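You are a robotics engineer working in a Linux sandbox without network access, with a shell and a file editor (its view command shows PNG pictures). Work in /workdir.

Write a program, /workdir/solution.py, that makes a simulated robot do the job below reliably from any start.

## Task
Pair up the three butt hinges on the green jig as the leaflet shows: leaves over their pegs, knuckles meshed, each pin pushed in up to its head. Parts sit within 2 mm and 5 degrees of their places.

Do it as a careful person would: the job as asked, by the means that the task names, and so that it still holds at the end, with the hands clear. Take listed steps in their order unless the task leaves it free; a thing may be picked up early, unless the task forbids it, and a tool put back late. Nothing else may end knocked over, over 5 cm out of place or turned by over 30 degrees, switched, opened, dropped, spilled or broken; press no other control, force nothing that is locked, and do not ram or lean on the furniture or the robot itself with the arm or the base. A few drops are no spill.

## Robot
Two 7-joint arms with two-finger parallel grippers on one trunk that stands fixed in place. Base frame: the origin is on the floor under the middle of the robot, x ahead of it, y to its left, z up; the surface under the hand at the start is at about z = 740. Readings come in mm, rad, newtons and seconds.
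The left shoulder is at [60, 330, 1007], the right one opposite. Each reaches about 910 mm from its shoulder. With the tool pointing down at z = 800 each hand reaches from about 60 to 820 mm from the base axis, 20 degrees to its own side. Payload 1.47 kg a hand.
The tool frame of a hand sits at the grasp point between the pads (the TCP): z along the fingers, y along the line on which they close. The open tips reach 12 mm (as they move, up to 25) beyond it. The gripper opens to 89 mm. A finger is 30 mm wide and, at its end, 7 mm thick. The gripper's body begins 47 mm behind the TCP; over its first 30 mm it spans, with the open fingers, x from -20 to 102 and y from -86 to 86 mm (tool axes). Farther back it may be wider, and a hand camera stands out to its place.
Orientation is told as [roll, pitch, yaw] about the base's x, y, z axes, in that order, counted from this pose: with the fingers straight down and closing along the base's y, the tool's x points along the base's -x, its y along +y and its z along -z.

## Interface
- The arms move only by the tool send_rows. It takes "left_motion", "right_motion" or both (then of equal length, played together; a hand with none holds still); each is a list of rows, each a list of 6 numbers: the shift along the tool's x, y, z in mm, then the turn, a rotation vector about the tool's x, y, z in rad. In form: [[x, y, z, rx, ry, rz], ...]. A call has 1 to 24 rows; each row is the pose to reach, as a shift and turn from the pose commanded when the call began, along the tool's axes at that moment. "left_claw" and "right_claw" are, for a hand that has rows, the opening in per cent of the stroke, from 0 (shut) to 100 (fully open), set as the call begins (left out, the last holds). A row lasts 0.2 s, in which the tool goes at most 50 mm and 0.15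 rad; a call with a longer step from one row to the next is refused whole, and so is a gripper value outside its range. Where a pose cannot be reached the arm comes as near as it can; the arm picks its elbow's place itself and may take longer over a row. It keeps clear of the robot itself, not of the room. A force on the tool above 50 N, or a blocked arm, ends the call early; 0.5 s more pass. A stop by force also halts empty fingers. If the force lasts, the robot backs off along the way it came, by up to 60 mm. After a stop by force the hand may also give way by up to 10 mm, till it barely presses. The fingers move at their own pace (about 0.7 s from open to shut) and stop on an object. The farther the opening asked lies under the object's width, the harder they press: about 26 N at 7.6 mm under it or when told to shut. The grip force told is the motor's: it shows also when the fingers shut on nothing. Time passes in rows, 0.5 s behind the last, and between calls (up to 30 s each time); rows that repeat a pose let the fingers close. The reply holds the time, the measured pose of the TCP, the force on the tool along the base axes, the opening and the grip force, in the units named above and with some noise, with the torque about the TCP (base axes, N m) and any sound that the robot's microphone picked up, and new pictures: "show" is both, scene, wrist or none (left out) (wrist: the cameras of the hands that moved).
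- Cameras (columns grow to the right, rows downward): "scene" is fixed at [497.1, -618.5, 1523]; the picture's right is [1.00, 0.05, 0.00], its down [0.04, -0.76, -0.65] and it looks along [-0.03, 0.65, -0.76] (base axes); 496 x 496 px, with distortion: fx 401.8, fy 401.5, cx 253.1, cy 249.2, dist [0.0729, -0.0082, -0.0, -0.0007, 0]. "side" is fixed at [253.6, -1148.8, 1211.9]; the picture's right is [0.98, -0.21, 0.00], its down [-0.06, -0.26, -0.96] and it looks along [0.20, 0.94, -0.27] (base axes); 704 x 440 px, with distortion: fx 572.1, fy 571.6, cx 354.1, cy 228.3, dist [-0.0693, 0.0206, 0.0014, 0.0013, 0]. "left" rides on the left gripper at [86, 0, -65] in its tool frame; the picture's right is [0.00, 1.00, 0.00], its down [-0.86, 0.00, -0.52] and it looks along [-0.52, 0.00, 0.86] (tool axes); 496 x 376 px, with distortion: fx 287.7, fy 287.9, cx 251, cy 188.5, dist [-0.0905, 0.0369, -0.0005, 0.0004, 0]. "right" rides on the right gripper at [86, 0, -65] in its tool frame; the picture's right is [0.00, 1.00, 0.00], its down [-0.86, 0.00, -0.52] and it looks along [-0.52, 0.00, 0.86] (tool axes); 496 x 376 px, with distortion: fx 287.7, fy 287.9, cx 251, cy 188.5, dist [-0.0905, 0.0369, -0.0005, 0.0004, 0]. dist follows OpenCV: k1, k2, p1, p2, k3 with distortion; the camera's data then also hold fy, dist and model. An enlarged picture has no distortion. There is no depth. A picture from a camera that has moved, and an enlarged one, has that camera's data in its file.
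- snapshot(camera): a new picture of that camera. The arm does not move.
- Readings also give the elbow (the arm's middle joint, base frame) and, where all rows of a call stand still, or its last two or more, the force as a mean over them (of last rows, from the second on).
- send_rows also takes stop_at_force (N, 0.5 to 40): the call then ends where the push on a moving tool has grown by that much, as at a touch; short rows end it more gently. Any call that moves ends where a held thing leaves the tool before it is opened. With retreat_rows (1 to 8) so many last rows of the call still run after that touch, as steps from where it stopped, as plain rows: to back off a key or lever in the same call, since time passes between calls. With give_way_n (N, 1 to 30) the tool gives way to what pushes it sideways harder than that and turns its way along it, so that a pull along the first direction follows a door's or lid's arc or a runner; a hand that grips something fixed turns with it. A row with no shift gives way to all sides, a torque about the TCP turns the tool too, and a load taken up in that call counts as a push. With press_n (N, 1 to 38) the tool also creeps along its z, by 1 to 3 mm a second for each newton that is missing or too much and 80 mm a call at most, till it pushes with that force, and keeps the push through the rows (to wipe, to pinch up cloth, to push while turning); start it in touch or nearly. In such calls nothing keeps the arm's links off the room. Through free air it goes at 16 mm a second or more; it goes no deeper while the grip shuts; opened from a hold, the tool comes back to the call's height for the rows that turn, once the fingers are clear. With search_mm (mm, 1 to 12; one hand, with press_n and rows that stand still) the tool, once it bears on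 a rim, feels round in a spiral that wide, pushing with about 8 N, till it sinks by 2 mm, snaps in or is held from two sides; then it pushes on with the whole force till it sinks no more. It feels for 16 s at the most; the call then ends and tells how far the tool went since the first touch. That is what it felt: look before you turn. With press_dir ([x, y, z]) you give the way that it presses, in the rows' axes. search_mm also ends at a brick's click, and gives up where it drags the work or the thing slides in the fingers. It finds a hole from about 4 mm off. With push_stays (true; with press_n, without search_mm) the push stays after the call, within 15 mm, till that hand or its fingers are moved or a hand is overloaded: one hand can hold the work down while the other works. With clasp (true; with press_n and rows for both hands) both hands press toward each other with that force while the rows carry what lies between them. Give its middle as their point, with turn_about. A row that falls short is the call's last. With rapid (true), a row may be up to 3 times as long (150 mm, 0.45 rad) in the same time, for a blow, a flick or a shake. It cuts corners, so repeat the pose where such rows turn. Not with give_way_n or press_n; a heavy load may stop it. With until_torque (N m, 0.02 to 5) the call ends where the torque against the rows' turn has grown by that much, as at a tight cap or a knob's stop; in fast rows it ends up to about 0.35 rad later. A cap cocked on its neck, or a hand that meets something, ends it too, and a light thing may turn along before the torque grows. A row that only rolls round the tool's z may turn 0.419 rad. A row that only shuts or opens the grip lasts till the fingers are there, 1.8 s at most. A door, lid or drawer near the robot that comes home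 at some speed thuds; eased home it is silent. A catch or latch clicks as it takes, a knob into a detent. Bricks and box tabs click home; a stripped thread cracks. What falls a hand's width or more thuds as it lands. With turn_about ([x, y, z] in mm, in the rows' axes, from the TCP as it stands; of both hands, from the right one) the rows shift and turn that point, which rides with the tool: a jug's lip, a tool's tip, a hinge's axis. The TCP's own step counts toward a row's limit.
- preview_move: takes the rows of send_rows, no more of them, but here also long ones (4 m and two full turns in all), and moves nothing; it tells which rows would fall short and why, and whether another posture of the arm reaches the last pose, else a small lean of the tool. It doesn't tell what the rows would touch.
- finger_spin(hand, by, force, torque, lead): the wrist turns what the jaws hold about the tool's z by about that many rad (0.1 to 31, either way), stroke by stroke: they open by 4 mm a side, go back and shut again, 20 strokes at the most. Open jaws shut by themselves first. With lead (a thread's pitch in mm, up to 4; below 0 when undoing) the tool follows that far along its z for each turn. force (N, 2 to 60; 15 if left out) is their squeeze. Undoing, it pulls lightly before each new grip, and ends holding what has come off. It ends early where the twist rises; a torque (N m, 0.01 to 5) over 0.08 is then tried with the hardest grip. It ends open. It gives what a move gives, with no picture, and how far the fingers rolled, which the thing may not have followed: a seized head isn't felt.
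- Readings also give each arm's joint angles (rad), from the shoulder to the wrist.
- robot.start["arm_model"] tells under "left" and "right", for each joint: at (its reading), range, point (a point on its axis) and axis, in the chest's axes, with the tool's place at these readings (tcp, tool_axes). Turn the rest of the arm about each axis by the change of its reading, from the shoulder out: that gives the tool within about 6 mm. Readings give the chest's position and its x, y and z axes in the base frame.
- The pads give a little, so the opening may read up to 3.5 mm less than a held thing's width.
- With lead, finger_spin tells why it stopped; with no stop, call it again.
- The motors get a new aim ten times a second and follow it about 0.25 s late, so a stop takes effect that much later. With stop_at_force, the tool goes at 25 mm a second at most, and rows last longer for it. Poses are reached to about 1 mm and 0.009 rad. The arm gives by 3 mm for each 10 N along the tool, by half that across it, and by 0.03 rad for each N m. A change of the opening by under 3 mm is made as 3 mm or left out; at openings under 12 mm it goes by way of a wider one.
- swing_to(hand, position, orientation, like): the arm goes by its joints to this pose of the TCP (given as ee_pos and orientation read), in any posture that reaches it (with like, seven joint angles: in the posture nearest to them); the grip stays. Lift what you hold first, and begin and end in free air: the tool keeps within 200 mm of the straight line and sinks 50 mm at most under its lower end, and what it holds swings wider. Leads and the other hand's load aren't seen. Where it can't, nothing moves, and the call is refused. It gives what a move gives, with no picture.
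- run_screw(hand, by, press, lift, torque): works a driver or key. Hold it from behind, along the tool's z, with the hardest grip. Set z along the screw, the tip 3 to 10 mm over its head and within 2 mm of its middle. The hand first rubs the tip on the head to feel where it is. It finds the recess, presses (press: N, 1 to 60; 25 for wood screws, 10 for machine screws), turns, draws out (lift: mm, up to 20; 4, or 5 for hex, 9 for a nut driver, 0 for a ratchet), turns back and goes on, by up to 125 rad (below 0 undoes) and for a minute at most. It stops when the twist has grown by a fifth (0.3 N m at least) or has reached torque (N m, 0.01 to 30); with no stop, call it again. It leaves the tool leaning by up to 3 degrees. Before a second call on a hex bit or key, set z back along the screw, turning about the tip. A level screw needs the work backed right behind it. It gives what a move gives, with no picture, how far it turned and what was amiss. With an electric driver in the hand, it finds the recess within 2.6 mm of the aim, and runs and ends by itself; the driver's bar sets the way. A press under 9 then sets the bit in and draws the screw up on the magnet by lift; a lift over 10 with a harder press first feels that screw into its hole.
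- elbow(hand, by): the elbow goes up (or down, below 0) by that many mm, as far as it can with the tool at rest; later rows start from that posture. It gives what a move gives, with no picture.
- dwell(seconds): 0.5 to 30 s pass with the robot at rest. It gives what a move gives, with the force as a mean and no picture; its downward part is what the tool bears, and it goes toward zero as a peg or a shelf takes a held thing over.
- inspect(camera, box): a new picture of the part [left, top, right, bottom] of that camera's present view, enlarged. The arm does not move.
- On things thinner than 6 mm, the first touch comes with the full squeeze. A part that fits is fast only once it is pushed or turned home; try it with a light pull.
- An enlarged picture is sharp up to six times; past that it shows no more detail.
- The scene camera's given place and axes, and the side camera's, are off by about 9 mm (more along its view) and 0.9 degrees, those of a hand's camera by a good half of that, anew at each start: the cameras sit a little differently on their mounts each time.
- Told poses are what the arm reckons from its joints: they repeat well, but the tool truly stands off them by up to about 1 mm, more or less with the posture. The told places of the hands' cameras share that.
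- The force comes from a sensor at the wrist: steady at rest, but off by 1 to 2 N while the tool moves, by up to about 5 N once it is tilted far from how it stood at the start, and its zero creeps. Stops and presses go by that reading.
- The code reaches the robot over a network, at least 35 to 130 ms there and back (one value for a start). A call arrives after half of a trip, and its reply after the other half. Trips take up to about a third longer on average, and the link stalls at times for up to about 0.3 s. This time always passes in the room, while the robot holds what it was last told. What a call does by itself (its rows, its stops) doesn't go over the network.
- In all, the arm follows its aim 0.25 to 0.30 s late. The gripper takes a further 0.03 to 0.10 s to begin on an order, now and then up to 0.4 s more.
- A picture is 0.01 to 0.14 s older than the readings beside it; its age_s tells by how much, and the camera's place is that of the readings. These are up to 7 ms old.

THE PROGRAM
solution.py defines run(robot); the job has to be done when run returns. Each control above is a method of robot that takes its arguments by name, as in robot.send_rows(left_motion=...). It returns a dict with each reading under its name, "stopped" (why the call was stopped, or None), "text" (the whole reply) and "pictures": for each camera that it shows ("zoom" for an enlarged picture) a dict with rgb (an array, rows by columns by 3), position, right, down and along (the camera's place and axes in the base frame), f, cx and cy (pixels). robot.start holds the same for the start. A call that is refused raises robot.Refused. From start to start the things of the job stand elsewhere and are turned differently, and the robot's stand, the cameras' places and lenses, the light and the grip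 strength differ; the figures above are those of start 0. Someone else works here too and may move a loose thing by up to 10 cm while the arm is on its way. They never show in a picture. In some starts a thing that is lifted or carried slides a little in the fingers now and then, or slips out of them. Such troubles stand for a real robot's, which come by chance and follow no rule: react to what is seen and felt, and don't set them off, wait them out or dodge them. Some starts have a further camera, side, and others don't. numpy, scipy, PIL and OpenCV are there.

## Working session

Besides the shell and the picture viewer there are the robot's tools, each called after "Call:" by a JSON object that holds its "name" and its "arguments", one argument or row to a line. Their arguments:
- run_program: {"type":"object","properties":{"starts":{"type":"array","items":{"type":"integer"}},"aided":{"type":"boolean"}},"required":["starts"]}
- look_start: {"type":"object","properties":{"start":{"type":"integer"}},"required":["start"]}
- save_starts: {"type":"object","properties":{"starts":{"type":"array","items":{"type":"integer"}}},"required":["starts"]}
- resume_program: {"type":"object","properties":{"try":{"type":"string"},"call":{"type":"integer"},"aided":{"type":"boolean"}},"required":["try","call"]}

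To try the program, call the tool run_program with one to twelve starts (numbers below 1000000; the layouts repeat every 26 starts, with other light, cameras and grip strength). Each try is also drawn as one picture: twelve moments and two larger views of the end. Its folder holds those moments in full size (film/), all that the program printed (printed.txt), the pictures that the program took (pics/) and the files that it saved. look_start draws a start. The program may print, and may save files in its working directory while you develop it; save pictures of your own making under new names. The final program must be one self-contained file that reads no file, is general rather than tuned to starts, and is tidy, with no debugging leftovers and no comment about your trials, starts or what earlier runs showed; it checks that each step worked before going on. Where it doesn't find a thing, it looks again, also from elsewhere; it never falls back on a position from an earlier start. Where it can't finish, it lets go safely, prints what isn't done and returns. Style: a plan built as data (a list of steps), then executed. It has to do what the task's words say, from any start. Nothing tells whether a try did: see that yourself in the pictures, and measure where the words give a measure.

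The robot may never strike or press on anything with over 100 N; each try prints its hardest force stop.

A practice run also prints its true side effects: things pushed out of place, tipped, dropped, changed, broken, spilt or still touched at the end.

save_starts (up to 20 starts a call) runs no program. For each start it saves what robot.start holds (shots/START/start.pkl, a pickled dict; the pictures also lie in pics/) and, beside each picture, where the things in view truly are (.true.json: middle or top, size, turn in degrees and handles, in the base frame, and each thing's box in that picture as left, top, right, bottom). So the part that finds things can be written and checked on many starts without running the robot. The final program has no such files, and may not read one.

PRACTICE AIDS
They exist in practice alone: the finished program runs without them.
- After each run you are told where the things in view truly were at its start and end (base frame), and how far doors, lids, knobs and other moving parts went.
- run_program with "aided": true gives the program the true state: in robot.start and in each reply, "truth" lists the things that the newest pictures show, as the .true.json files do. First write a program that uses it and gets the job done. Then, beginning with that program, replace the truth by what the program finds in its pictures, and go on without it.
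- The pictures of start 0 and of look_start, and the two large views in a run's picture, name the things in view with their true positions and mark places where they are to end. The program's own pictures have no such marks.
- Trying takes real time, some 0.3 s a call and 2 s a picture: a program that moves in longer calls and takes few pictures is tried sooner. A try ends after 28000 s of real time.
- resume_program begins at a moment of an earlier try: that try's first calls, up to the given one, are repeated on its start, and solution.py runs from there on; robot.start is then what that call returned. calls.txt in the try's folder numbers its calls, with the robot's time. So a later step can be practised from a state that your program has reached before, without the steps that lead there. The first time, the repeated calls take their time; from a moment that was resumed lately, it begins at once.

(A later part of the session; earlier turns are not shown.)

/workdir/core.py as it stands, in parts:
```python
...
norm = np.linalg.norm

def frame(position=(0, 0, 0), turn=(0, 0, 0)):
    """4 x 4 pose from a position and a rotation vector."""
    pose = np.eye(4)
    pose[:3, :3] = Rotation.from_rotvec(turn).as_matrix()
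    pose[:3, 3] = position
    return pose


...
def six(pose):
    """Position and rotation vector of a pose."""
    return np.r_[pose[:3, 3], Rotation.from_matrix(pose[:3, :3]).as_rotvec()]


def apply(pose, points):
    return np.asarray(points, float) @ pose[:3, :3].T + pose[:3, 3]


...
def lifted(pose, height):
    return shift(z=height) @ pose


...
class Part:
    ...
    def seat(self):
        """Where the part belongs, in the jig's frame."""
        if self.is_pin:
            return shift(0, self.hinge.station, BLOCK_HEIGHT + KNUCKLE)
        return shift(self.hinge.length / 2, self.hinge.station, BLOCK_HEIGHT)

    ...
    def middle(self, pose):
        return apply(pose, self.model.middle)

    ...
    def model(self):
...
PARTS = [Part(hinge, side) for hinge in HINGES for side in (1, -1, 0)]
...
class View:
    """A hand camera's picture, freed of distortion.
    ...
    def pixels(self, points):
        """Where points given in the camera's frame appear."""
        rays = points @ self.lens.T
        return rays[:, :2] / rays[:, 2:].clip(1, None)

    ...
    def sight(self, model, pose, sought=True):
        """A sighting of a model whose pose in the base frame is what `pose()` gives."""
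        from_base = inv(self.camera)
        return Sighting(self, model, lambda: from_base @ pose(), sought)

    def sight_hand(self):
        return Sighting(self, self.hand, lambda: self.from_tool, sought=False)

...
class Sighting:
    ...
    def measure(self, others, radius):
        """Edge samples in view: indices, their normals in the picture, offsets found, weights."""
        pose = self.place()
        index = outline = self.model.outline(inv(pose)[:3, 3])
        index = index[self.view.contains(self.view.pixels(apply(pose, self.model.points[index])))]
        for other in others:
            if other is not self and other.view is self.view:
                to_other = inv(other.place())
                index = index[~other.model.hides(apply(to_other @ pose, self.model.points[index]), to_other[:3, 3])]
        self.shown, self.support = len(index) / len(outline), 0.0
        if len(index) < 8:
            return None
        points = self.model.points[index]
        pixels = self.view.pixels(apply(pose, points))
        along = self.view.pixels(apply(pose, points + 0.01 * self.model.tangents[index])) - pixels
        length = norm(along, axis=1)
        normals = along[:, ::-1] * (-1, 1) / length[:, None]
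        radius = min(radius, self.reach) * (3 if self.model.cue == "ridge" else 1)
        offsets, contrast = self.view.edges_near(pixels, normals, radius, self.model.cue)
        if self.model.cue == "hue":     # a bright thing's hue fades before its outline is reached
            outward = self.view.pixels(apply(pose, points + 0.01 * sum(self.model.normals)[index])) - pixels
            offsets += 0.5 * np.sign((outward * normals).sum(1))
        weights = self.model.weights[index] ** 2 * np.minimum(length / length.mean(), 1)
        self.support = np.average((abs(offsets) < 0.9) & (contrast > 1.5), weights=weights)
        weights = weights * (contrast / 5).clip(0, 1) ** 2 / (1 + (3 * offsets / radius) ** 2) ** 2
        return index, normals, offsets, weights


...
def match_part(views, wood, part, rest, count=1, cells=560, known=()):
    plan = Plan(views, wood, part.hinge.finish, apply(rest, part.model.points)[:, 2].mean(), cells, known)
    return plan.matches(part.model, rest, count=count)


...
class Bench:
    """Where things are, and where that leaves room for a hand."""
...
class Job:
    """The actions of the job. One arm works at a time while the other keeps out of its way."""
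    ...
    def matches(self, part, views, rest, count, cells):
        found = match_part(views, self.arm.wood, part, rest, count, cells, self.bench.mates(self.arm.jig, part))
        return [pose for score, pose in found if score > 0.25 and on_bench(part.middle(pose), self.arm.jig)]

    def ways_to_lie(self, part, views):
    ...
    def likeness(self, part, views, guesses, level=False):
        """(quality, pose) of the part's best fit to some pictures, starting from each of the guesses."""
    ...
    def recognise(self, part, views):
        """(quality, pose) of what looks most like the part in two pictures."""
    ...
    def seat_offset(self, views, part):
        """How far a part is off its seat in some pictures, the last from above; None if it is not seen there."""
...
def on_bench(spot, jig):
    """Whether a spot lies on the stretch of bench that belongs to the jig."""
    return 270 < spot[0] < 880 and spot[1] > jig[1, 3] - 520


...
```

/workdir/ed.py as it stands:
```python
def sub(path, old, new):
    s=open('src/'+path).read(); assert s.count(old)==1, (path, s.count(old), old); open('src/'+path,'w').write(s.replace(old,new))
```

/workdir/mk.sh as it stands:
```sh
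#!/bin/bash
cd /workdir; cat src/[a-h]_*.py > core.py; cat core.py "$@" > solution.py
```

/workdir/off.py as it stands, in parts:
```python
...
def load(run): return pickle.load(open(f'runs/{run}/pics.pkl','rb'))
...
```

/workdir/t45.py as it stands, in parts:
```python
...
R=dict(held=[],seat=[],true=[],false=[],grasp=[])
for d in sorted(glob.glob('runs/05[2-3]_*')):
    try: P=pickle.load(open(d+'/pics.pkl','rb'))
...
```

View /workdir/v/t48.png

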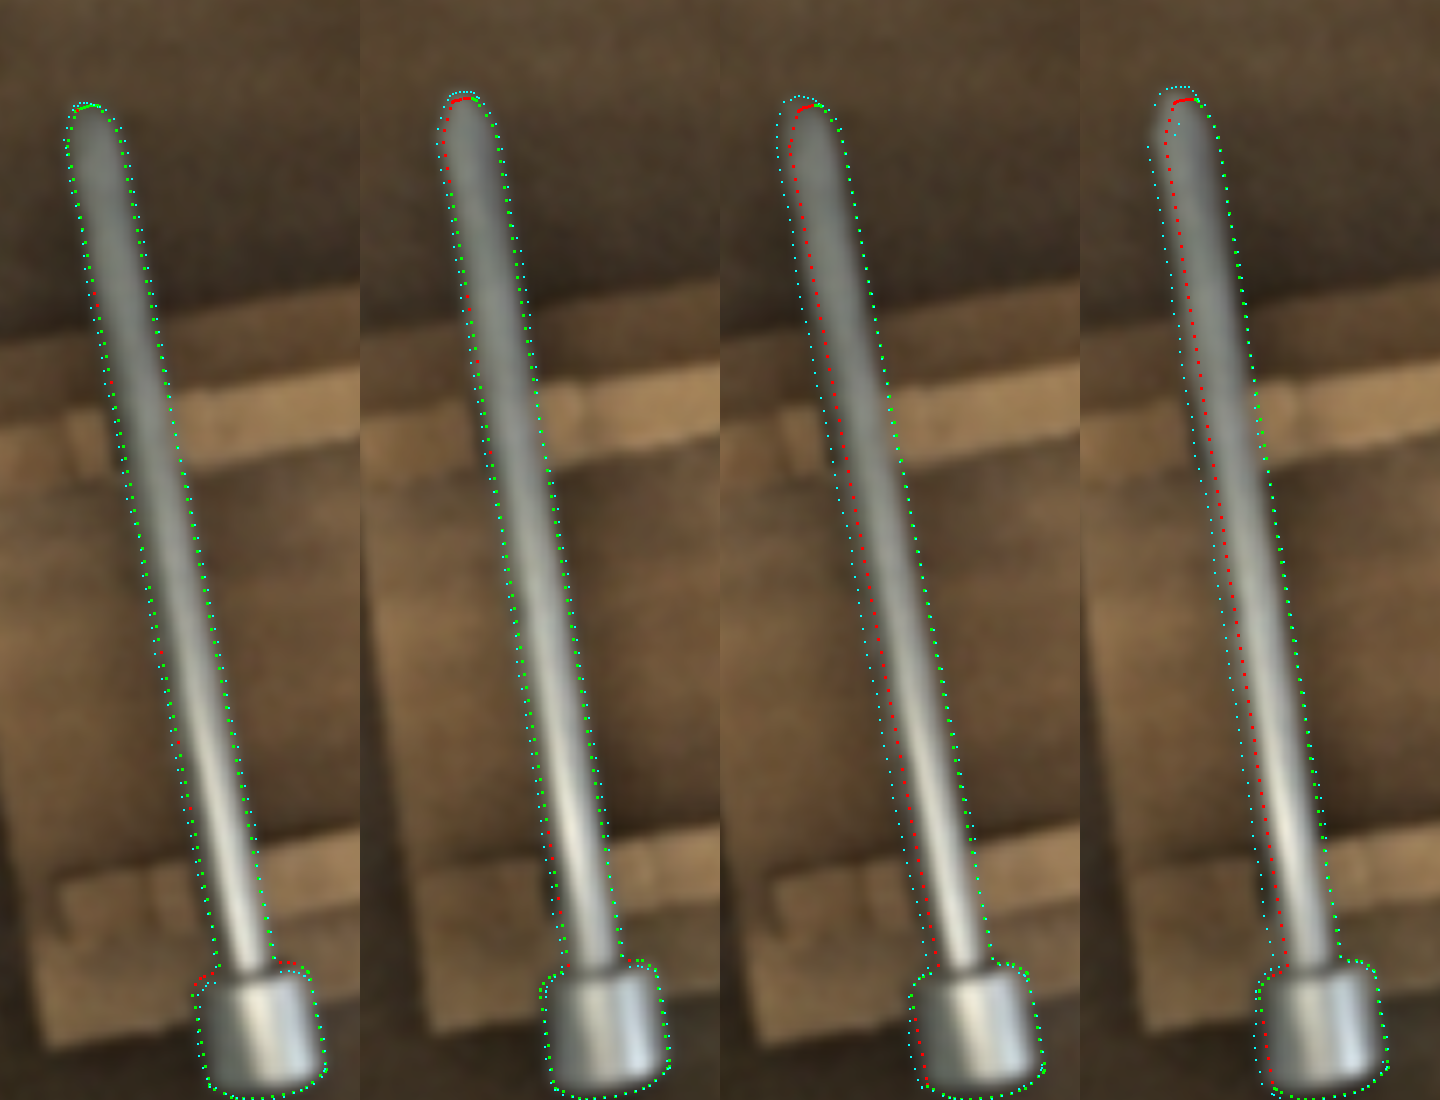

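```bash
cd /workdir; cp core.py core_fix.py; python - <<'E'
from ed import sub
sub('c_vision.py','''        if self.model.cue == "hue":     # a bright thing's hue fades before its outline is reached
            outward = self.view.pixels(apply(pose, points + 0.01 * sum(self.model.normals)[index])) - pixels
            offsets += 0.5 * np.sign((outward * normals).sum(1))
''','''        if self.model.cue == "hue":     # depending on the light, a bright thing seems a little thinner or thicker
            swollen = self.view.pixels(apply(pose, points + 0.01 * sum(self.model.normals)[index]))
            outward = np.sign(((swollen - pixels) * normals).sum(1))
            offsets -= outward * np.clip(np.mean(outward * offsets.clip(-2, 2)), -1, 1)
''')
E
./mk.sh src/z_dev.py; sed -i "s#runs/05\[2-3\]_\*#runs/05[0-46]_*#" t45.py; sed -i 's/if k-1 in p/if k-1 in p/' t45.py
(OMP_NUM_THREADS=1 python t45.py core_old > t45a.log 2>&1 &) ; OMP_NUM_THREADS=1 timeout 570 python t45.py core > t45b.log 2>&1; sleep 5; tail t45a.log t45b.log
```

```text
==> t45a.log <==

==> t45b.log <==
held 234 [0.66 0.67 0.67 0.67 0.68 0.68 0.68 0.68 0.69 0.69 0.7  0.71] median 0.85
seat 303 [0.43 0.58 0.59 0.6  0.61 0.62 0.63 0.63 0.63 0.64 0.65 0.65] median 0.91
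true 121 [0.   0.   0.   0.   0.   0.   0.   0.87 0.89 0.92 0.93 0.93] median 1.0
false 101 [0.73 0.45 0.44 0.39 0.38 0.31 0.12 0.   0.   0.   0.   0.  ] median 0.0
seat x err [-0.93 -0.54  0.32  2.1   3.01] 0
true err [1.1  2.13 2.8 ]
```

```bash
cd /workdir; sleep 20; tail t45a.log; python - <<'E'
import pickle
for n in ('core_old','core'):
    R=pickle.load(open(f't45_{n}.pkl','rb'))
    print(n,sorted(R['false'],key=lambda o:-o[0])[:4]); print('   seat',sorted(R['seat'],key=lambda o:o[0])[:3]); print('   true0',{(o[1]) for o in R['true'] if o[0]==0})
E
```

```text
held 234 [0.41 0.54 0.55 0.56 0.56 0.56 0.57 0.57 0.58 0.58 0.58 0.59] median 0.8
seat 303 [0.33 0.42 0.44 0.45 0.46 0.49 0.5  0.5  0.52 0.53 0.53 0.53] median 0.79
true 121 [0.   0.   0.   0.   0.   0.   0.   0.67 0.73 0.78 0.8  0.81] median 0.97
false 101 [0.47 0.44 0.43 0.4  0.37 0.25 0.13 0.   0.   0.   0.   0.  ] median 0.0
seat x err [-0.41 -0.25  0.56  2.17  3.17] 0
true err [1.   2.06 2.8 ]
core_old [(np.float64(0.4746676866256676), 'runs/051_start78', 55, 'brass pin'), (np.float64(0.4381609291427898), 'runs/053_start109', 39, 'steel pin'), (np.float64(0.43467504311606797), 'runs/054_start135', 189, 'steel pin'), (np.float64(0.3957381495201305), 'runs/053_start112', 39, 'steel pin')]
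   seat [(np.float64(0.32968563303350895), 'runs/053_start107', 152, np.float64(0.0814599507984024)), (np.float64(0.4196084416447266), 'runs/051_start60', 116, np.float64(-0.12148720004188895)), (np.float64(0.43813155095645934), 'runs/052_start87', 123, np.float64(1.0324646259125831))]
   true0 {'runs/052_start62'}
core [(np.float64(0.731736421062805), 'runs/054_start135', 189, 'steel pin'), (np.float64(0.44943072483088686), 'runs/051_start78', 55, 'brass pin'), (np.float64(0.4415824887047184), 'runs/053_start109', 39, 'steel pin'), (np.float64(0.39334444166381277), 'runs/053_start112', 39, 'steel pin')]
   seat [(np.float64(0.4263952099144573), 'runs/054_start133', 364, np.float64(-0.17251170562990598)), (np.float64(0.5788328227747518), 'runs/053_start109', 131, np.float64(2.7904729412315894)), (np.float64(0.5910760747111273), 'runs/053_start116', 327, np.float64(0.3230714998772799))]
   true0 {'runs/052_start62'}
```

```bash
cd /workdir; cat > t49.py <<'E'
import pickle,cv2,numpy as np
from core import *
from types import SimpleNamespace as NS
np.set_printoptions(precision=2,suppress=True,linewidth=200)
def mkjob(p):
    j=Job.__new__(Job); j.bench=Bench(); j.bench.seated={PARTS[i] for i in p['seated']}; j.bench.lies={PARTS[i]:l for i,l in p['lies'].items()}
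    j.arm=NS(jig=p['jig'],wood=p['wood']); return j
V=lambda p: View(p['pic'],p['gap'],p['mount'])
def draw(view,model,pose,sc=2):
    s=view.sight(model,lambda: pose); r=s.measure([s,view.sight_hand()],2)
    im=cv2.resize(view.image[...,::-1].astype('uint8'),None,fx=sc,fy=sc,interpolation=cv2.INTER_CUBIC)
    for q,o in zip(view.pixels(apply(s.place(),s.model.points[r[0]])),r[2]):
        x,y=np.round((q+.5)*sc-.5).astype(int); im[y:y+2,x:x+2]=(0,255,0) if abs(o)<.9 else (0,0,255)
    print(s.support); return im
P=pickle.load(open('runs/054_start135/pics.pkl','rb')); i=[k for k,p in enumerate(P) if p['call']==189][0]
views=[V(P[i]),V(P[i+1])]; j=mkjob(P[i]); q,pose=j.recognise(PARTS[2],views); print(q,six(pose),P[i]['seated'],[(t['name'],t['centre']) for t in P[i]['truth'] if 'pin' in t['name']])
print([round(s,2) for s,_ in match_part(views,P[i]['wood'],PARTS[2],PARTS[2].racked,2,300)])
a=draw(views[0],PARTS[2].model,pose)
P=pickle.load(open('runs/054_start133/pics.pkl','rb')); p=[p for p in P if p['call']==364][0]; j=mkjob(p); v=V(p)
k=2 if abs(p['pose'][1,3]-(p['jig']@PARTS[2].seat)[1,3])<20 else 5
o=j.seat_offset([v],PARTS[k]); print(k,o)
b=draw(v,PARTS[k].model,j.arm.jig@PARTS[k].seat@frame(o[:3],o[3:]))
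cv2.imwrite('v/t49.png',np.hstack([a[:600,150:900],b[:600,150:900]]))
E
python t49.py
```

```text
0.731736421062805 [ 711.6  -276.28  764.69    0.     -0.      0.01] [4, 2, 3, 1, 0] [('steel button-head pin', [757.0, 138.0, 780.0]), ('brass button-head pin', [749.0, -226.0, 765.0]), ('black button-head pin', [743.0, -276.0, 765.0]), ('pin cradle', [747.0, -225.0, 752.0])]
[0.25, 0.2]
0.6803386077847732
2 [ 0.33 -0.14  0.   -0.    0.    0.  ]
0.072247735729059
```

View /workdir/v/t49.png

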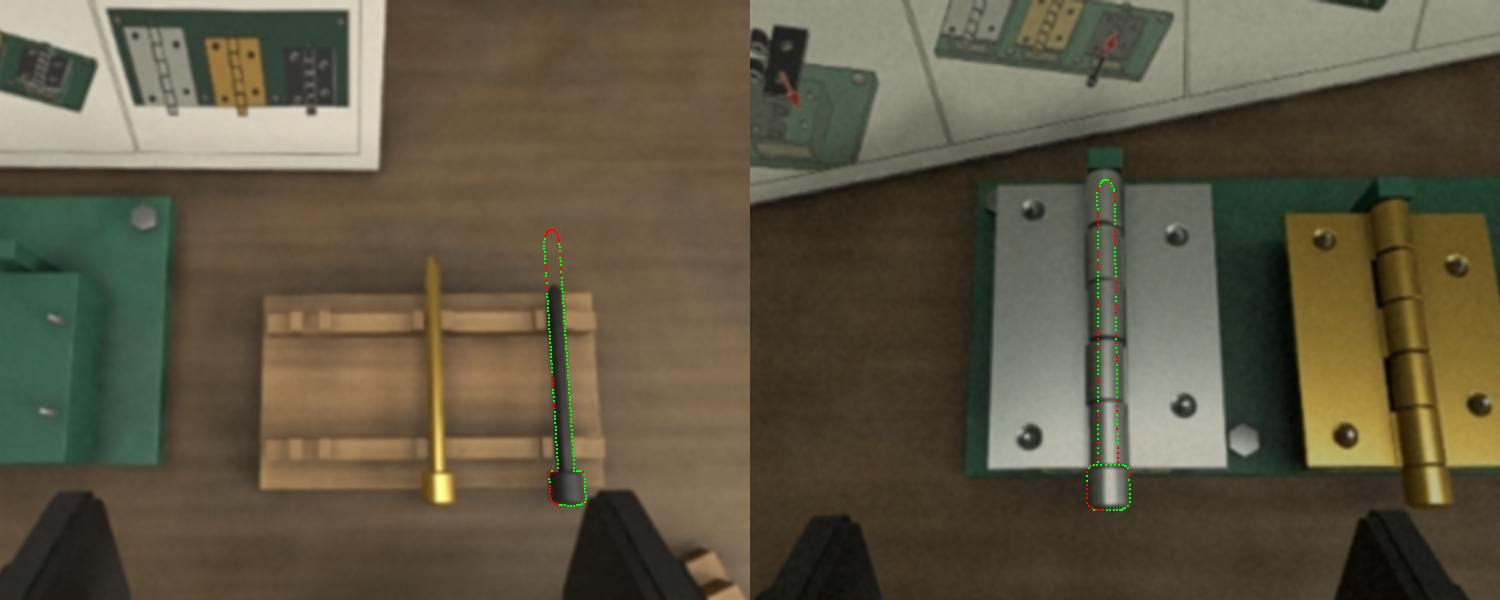

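```bash
cd /workdir; cat > t50.py <<'E'
import pickle,cv2,numpy as np,sys,glob
from core import *
from types import SimpleNamespace as NS
np.set_printoptions(precision=2,suppress=True,linewidth=200)
def tname(p): return str(p).replace('pin','button-head pin')
def mkjob(p):
    j=Job.__new__(Job); j.bench=Bench(); j.bench.seated={PARTS[i] for i in p['seated']}; j.bench.lies={PARTS[i]:l for i,l in p['lies'].items()}
    j.arm=NS(jig=p['jig'],wood=p['wood']); return j
V=lambda p: View(p['pic'],p['gap'],p['mount'])
out=[]
for d in sorted(glob.glob('runs/05[0-46]_*'))[int(sys.argv[1])::2]:
    try: P=pickle.load(open(d+'/pics.pkl','rb'))
    except Exception: continue
    seen=set()
    for i,p in enumerate(P):
        if not(p['who']=='examine' and i+1<len(P) and P[i+1]['who']=='examine' and P[i-1]['who']!='examine'): continue
        T={t['name']:t for t in p['truth'] or []}; views=None
        spot=np.mean([apply(frame(q['pic']['position']),np.array(q['pic']['along'])*230) for q in P[i:i+2]],0)
        for k in (0,1,2,6,7,8):
            real=PARTS[k]; t=T.get(tname(real))
            if not t or k in p['seated'] or norm((np.array(t['centre'])-spot)[:2])>115: continue
            key=(k,tuple(np.round(np.array(t['centre'])/10)))
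            if (key in seen and k<6) or t['tilt']>20: continue
            seen.add(key); views=views or [V(p),V(P[i+1])]; j=mkjob(p); sc=[]
            for part in (PARTS[k%6],PARTS[k%6+6]):
                rest=part.racked if t['centre'][2]>758 else part.flat
                f=[(s,pose) for s,pose in match_part(views,p['wood'],part,rest,3,300) if norm((part.middle(pose)-t['centre'])[:2])<20]
                s,pose=f[0] if f else (0,None)
                sc+=[s,j.likeness(part,views,[pose],True)[0] if s>0.15 else 0]
            out.append((k,d[5:],p['call'],*sc))
pickle.dump(out,open(f't50_{sys.argv[1]}.pkl','wb'))
E
(OMP_NUM_THREADS=1 python t50.py 0 &) ; OMP_NUM_THREADS=1 python t50.py 1; sleep 25; cat > t51.py <<'E'
import pickle,numpy as np
np.set_printoptions(precision=2,suppress=True,linewidth=200)
O=sum((pickle.load(open(f't50_{i}.pkl','rb')) for i in (0,1)),[])
for k in (0,1,2,6,7,8):
    A=np.array([o[3:] for o in O if o[0]==k]); print('real',k,len(A))
    if k<6: print('  steel colour low',np.sort(A[:,0])[:8],'black colour high',np.sort(A[:,2])[-6:],'min steel-black',np.sort(A[:,0]-A[:,2])[:5])
    else:
        print('  black colour low',np.sort(A[:,2])[:8],'min black-steel',np.sort(A[:,2]-A[:,0])[:5]); print(A[np.argsort(-A[:,0])[:6]])
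E
python t51.py
```

```text
real 0 53
  steel colour low [0.79 0.81 0.81 0.81 0.81 0.81 0.82 0.82] black colour high [0.   0.   0.   0.   0.   0.07] min steel-black [0.75 0.79 0.81 0.81 0.81]
real 1 52
  steel colour low [0.72 0.76 0.77 0.78 0.79 0.79 0.79 0.79] black colour high [0. 0. 0. 0. 0. 0.] min steel-black [0.72 0.76 0.77 0.78 0.79]
real 2 56
  steel colour low [0.   0.57 0.57 0.58 0.58 0.59 0.62 0.62] black colour high [0.18 0.21 0.26 0.26 0.28 0.3 ] min steel-black [0.   0.33 0.37 0.43 0.45]
real 6 158
  black colour low [0.54 0.57 0.57 0.58 0.58 0.58 0.59 0.59] min black-steel [0.11 0.13 0.13 0.14 0.16]
[[0.45 0.42 0.63 0.85]
 [0.44 0.33 0.58 0.84]
 [0.44 0.34 0.57 0.88]
 [0.44 0.35 0.57 0.87]
 [0.43 0.33 0.62 0.85]
 [0.43 0.37 0.59 0.86]]
real 7 101
  black colour low [0.63 0.64 0.65 0.65 0.66 0.67 0.68 0.68] min black-steel [0.15 0.17 0.18 0.18 0.2 ]
[[0.51 0.33 0.71 0.93]
 [0.5  0.33 0.68 0.83]
 [0.5  0.4  0.65 0.92]
 [0.5  0.37 0.67 0.9 ]
 [0.48 0.28 0.66 0.9 ]
 [0.48 0.38 0.69 0.92]]
real 8 163
  black colour low [0.45 0.47 0.49 0.49 0.51 0.52 0.52 0.53] min black-steel [0.27 0.29 0.3  0.3  0.3 ]
[[0.31 0.76 0.58 0.92]
 [0.3  0.77 0.59 0.9 ]
 [0.29 0.81 0.59 0.89]
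 [0.29 0.81 0.62 0.95]
 [0.26 0.76 0.59 0.93]
 [0.26 0.75 0.58 0.88]]
```

```bash
cd /workdir; cat > t52.py <<'E'
import pickle,cv2,numpy as np,sys,glob
from core import *
def tname(p): return str(p).replace('pin','button-head pin')
V=lambda p: View(p['pic'],p['gap'],p['mount'])
out=[]
for d in sorted(glob.glob('runs/0[3-5]*'))[int(sys.argv[1])::2]:
    try: P=pickle.load(open(d+'/pics.pkl','rb')); P[0]['who'],P[0]['lies'],P[0]['wood']
    except Exception: continue
    seen=set()
    for i,p in enumerate(P):
        far=p['who']=='guesses'
        if not(far or p['who']=='examine' and i+1<len(P) and P[i+1]['who']=='examine' and P[i-1]['who']!='examine'): continue
        T={t['name']:t for t in p['truth'] or []}; Q=P[i:i+2-far]
        spot=np.mean([apply(frame(q['pic']['position']),np.array(q['pic']['along'])*(330 if far else 230)) for q in Q],0)
        for k in (2,5,8):
            part=PARTS[k]; t=T.get(tname(part))
            if not t or k in p['seated'] or norm((np.array(t['centre'])-spot)[:2])>(150 if far else 70): continue
            key=(k,far,tuple(np.round(np.array(t['centre'])/10)))
            if key in seen or (abs(t['centre'][2]-765)<1.1 and not far): continue
            seen.add(key); views=[V(q) for q in Q]; s=0
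            for rest in ([lifted(part.flat,14)] if far else [part.racked,part.flat]+[lifted(part.flat,h) for h in (6,16,28,42)]):
                s=max([s]+[s for s,pose in match_part(views,p['wood'],part,rest,3,560 if far else 300) if norm((part.middle(pose)-t['centre'])[:2])<25])
                if s>0.5: break
            out.append((round(s,2),k,far,d[5:],p['call'],t['centre'],t['tilt']))
pickle.dump(out,open(f't52_{sys.argv[1]}.pkl','wb'))
E
(OMP_NUM_THREADS=1 python t52.py 0 &) ; OMP_NUM_THREADS=1 python t52.py 1; sleep 20; python - <<'E'
import pickle
O=sum((pickle.load(open(f't52_{i}.pkl','rb')) for i in (0,1)),[]); print(len(O))
for k in (2,5,8):
    A=sorted(o for o in O if o[1]==k); print(k,len(A))
    for o in A[:7]: print('  ',*o)
E
```

```text
68
2 26
   0 2 False 052_start62 131 [647.0, 102.0, 780.0] 11
   0 2 True 052_start62 137 [647.0, 102.0, 780.0] 11
   0.4 2 False 039_start35 230 [651.0, -58.0, 770.0] 39
   0.45 2 False 039_start29 142 [590.0, 94.0, 767.0] 25
   0.48 2 False 040_start29 125 [593.0, 91.0, 768.0] 40
   0.5 2 False 039_start36 259 [536.0, 86.0, 757.0] 164
   0.53 2 False 039_start34 164 [670.0, -128.0, 754.0] 13
5 16
   0.47 5 True 035_start12 357 [652.0, -179.0, 765.0] 11
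   0.52 5 False 030_start0 230 [579.0, -2.0, 750.0] 56
   0.56 5 False 040_start29 273 [561.0, -167.0, 745.0] 170
   0.57 5 True 035_start4 241 [688.0, -332.0, 765.0] 11
   0.58 5 False 053_start109 235 [650.0, 39.0, 745.0] 6
   0.62 5 False 040_start29 313 [519.0, -23.0, 745.0] 5
   0.65 5 False 053_start110 285 [658.0, -168.0, 745.0] 32
8 26
   0.42 8 False 039_start34 477 [682.0, -333.0, 758.0] 28
   0.43 8 False 048_start59 10 [620.0, 10.0, 745.0] 170
   0.45 8 False 040_start34 471 [682.0, -336.0, 758.0] 39
   0.47 8 False 051_start60 303 [607.0, -158.0, 745.0] 13
   0.47 8 True 030_start12 380 [668.0, -227.0, 765.0] 11
   0.47 8 True 035_start4 511 [705.0, -379.0, 765.0] 11
   0.47 8 True 039_start34 491 [682.0, -333.0, 758.0] 28
```

```bash
cd /workdir; python - <<'E'
from ed import sub
sub('g_job.py','''        return [pose for score, pose in found if score > 0.25 and on_bench(part.middle(pose), self.arm.jig)]
''','''        least = 0.35 if part.is_pin else 0.25       # pins are too much alike to be told apart by their edges
        return [pose for score, pose in found if score > least and on_bench(part.middle(pose), self.arm.jig)]
''')
E
./mk.sh src/z_dev.py; awk 'length>120' core.py; cp -r src old/src_057
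```

```text
(no output)
```

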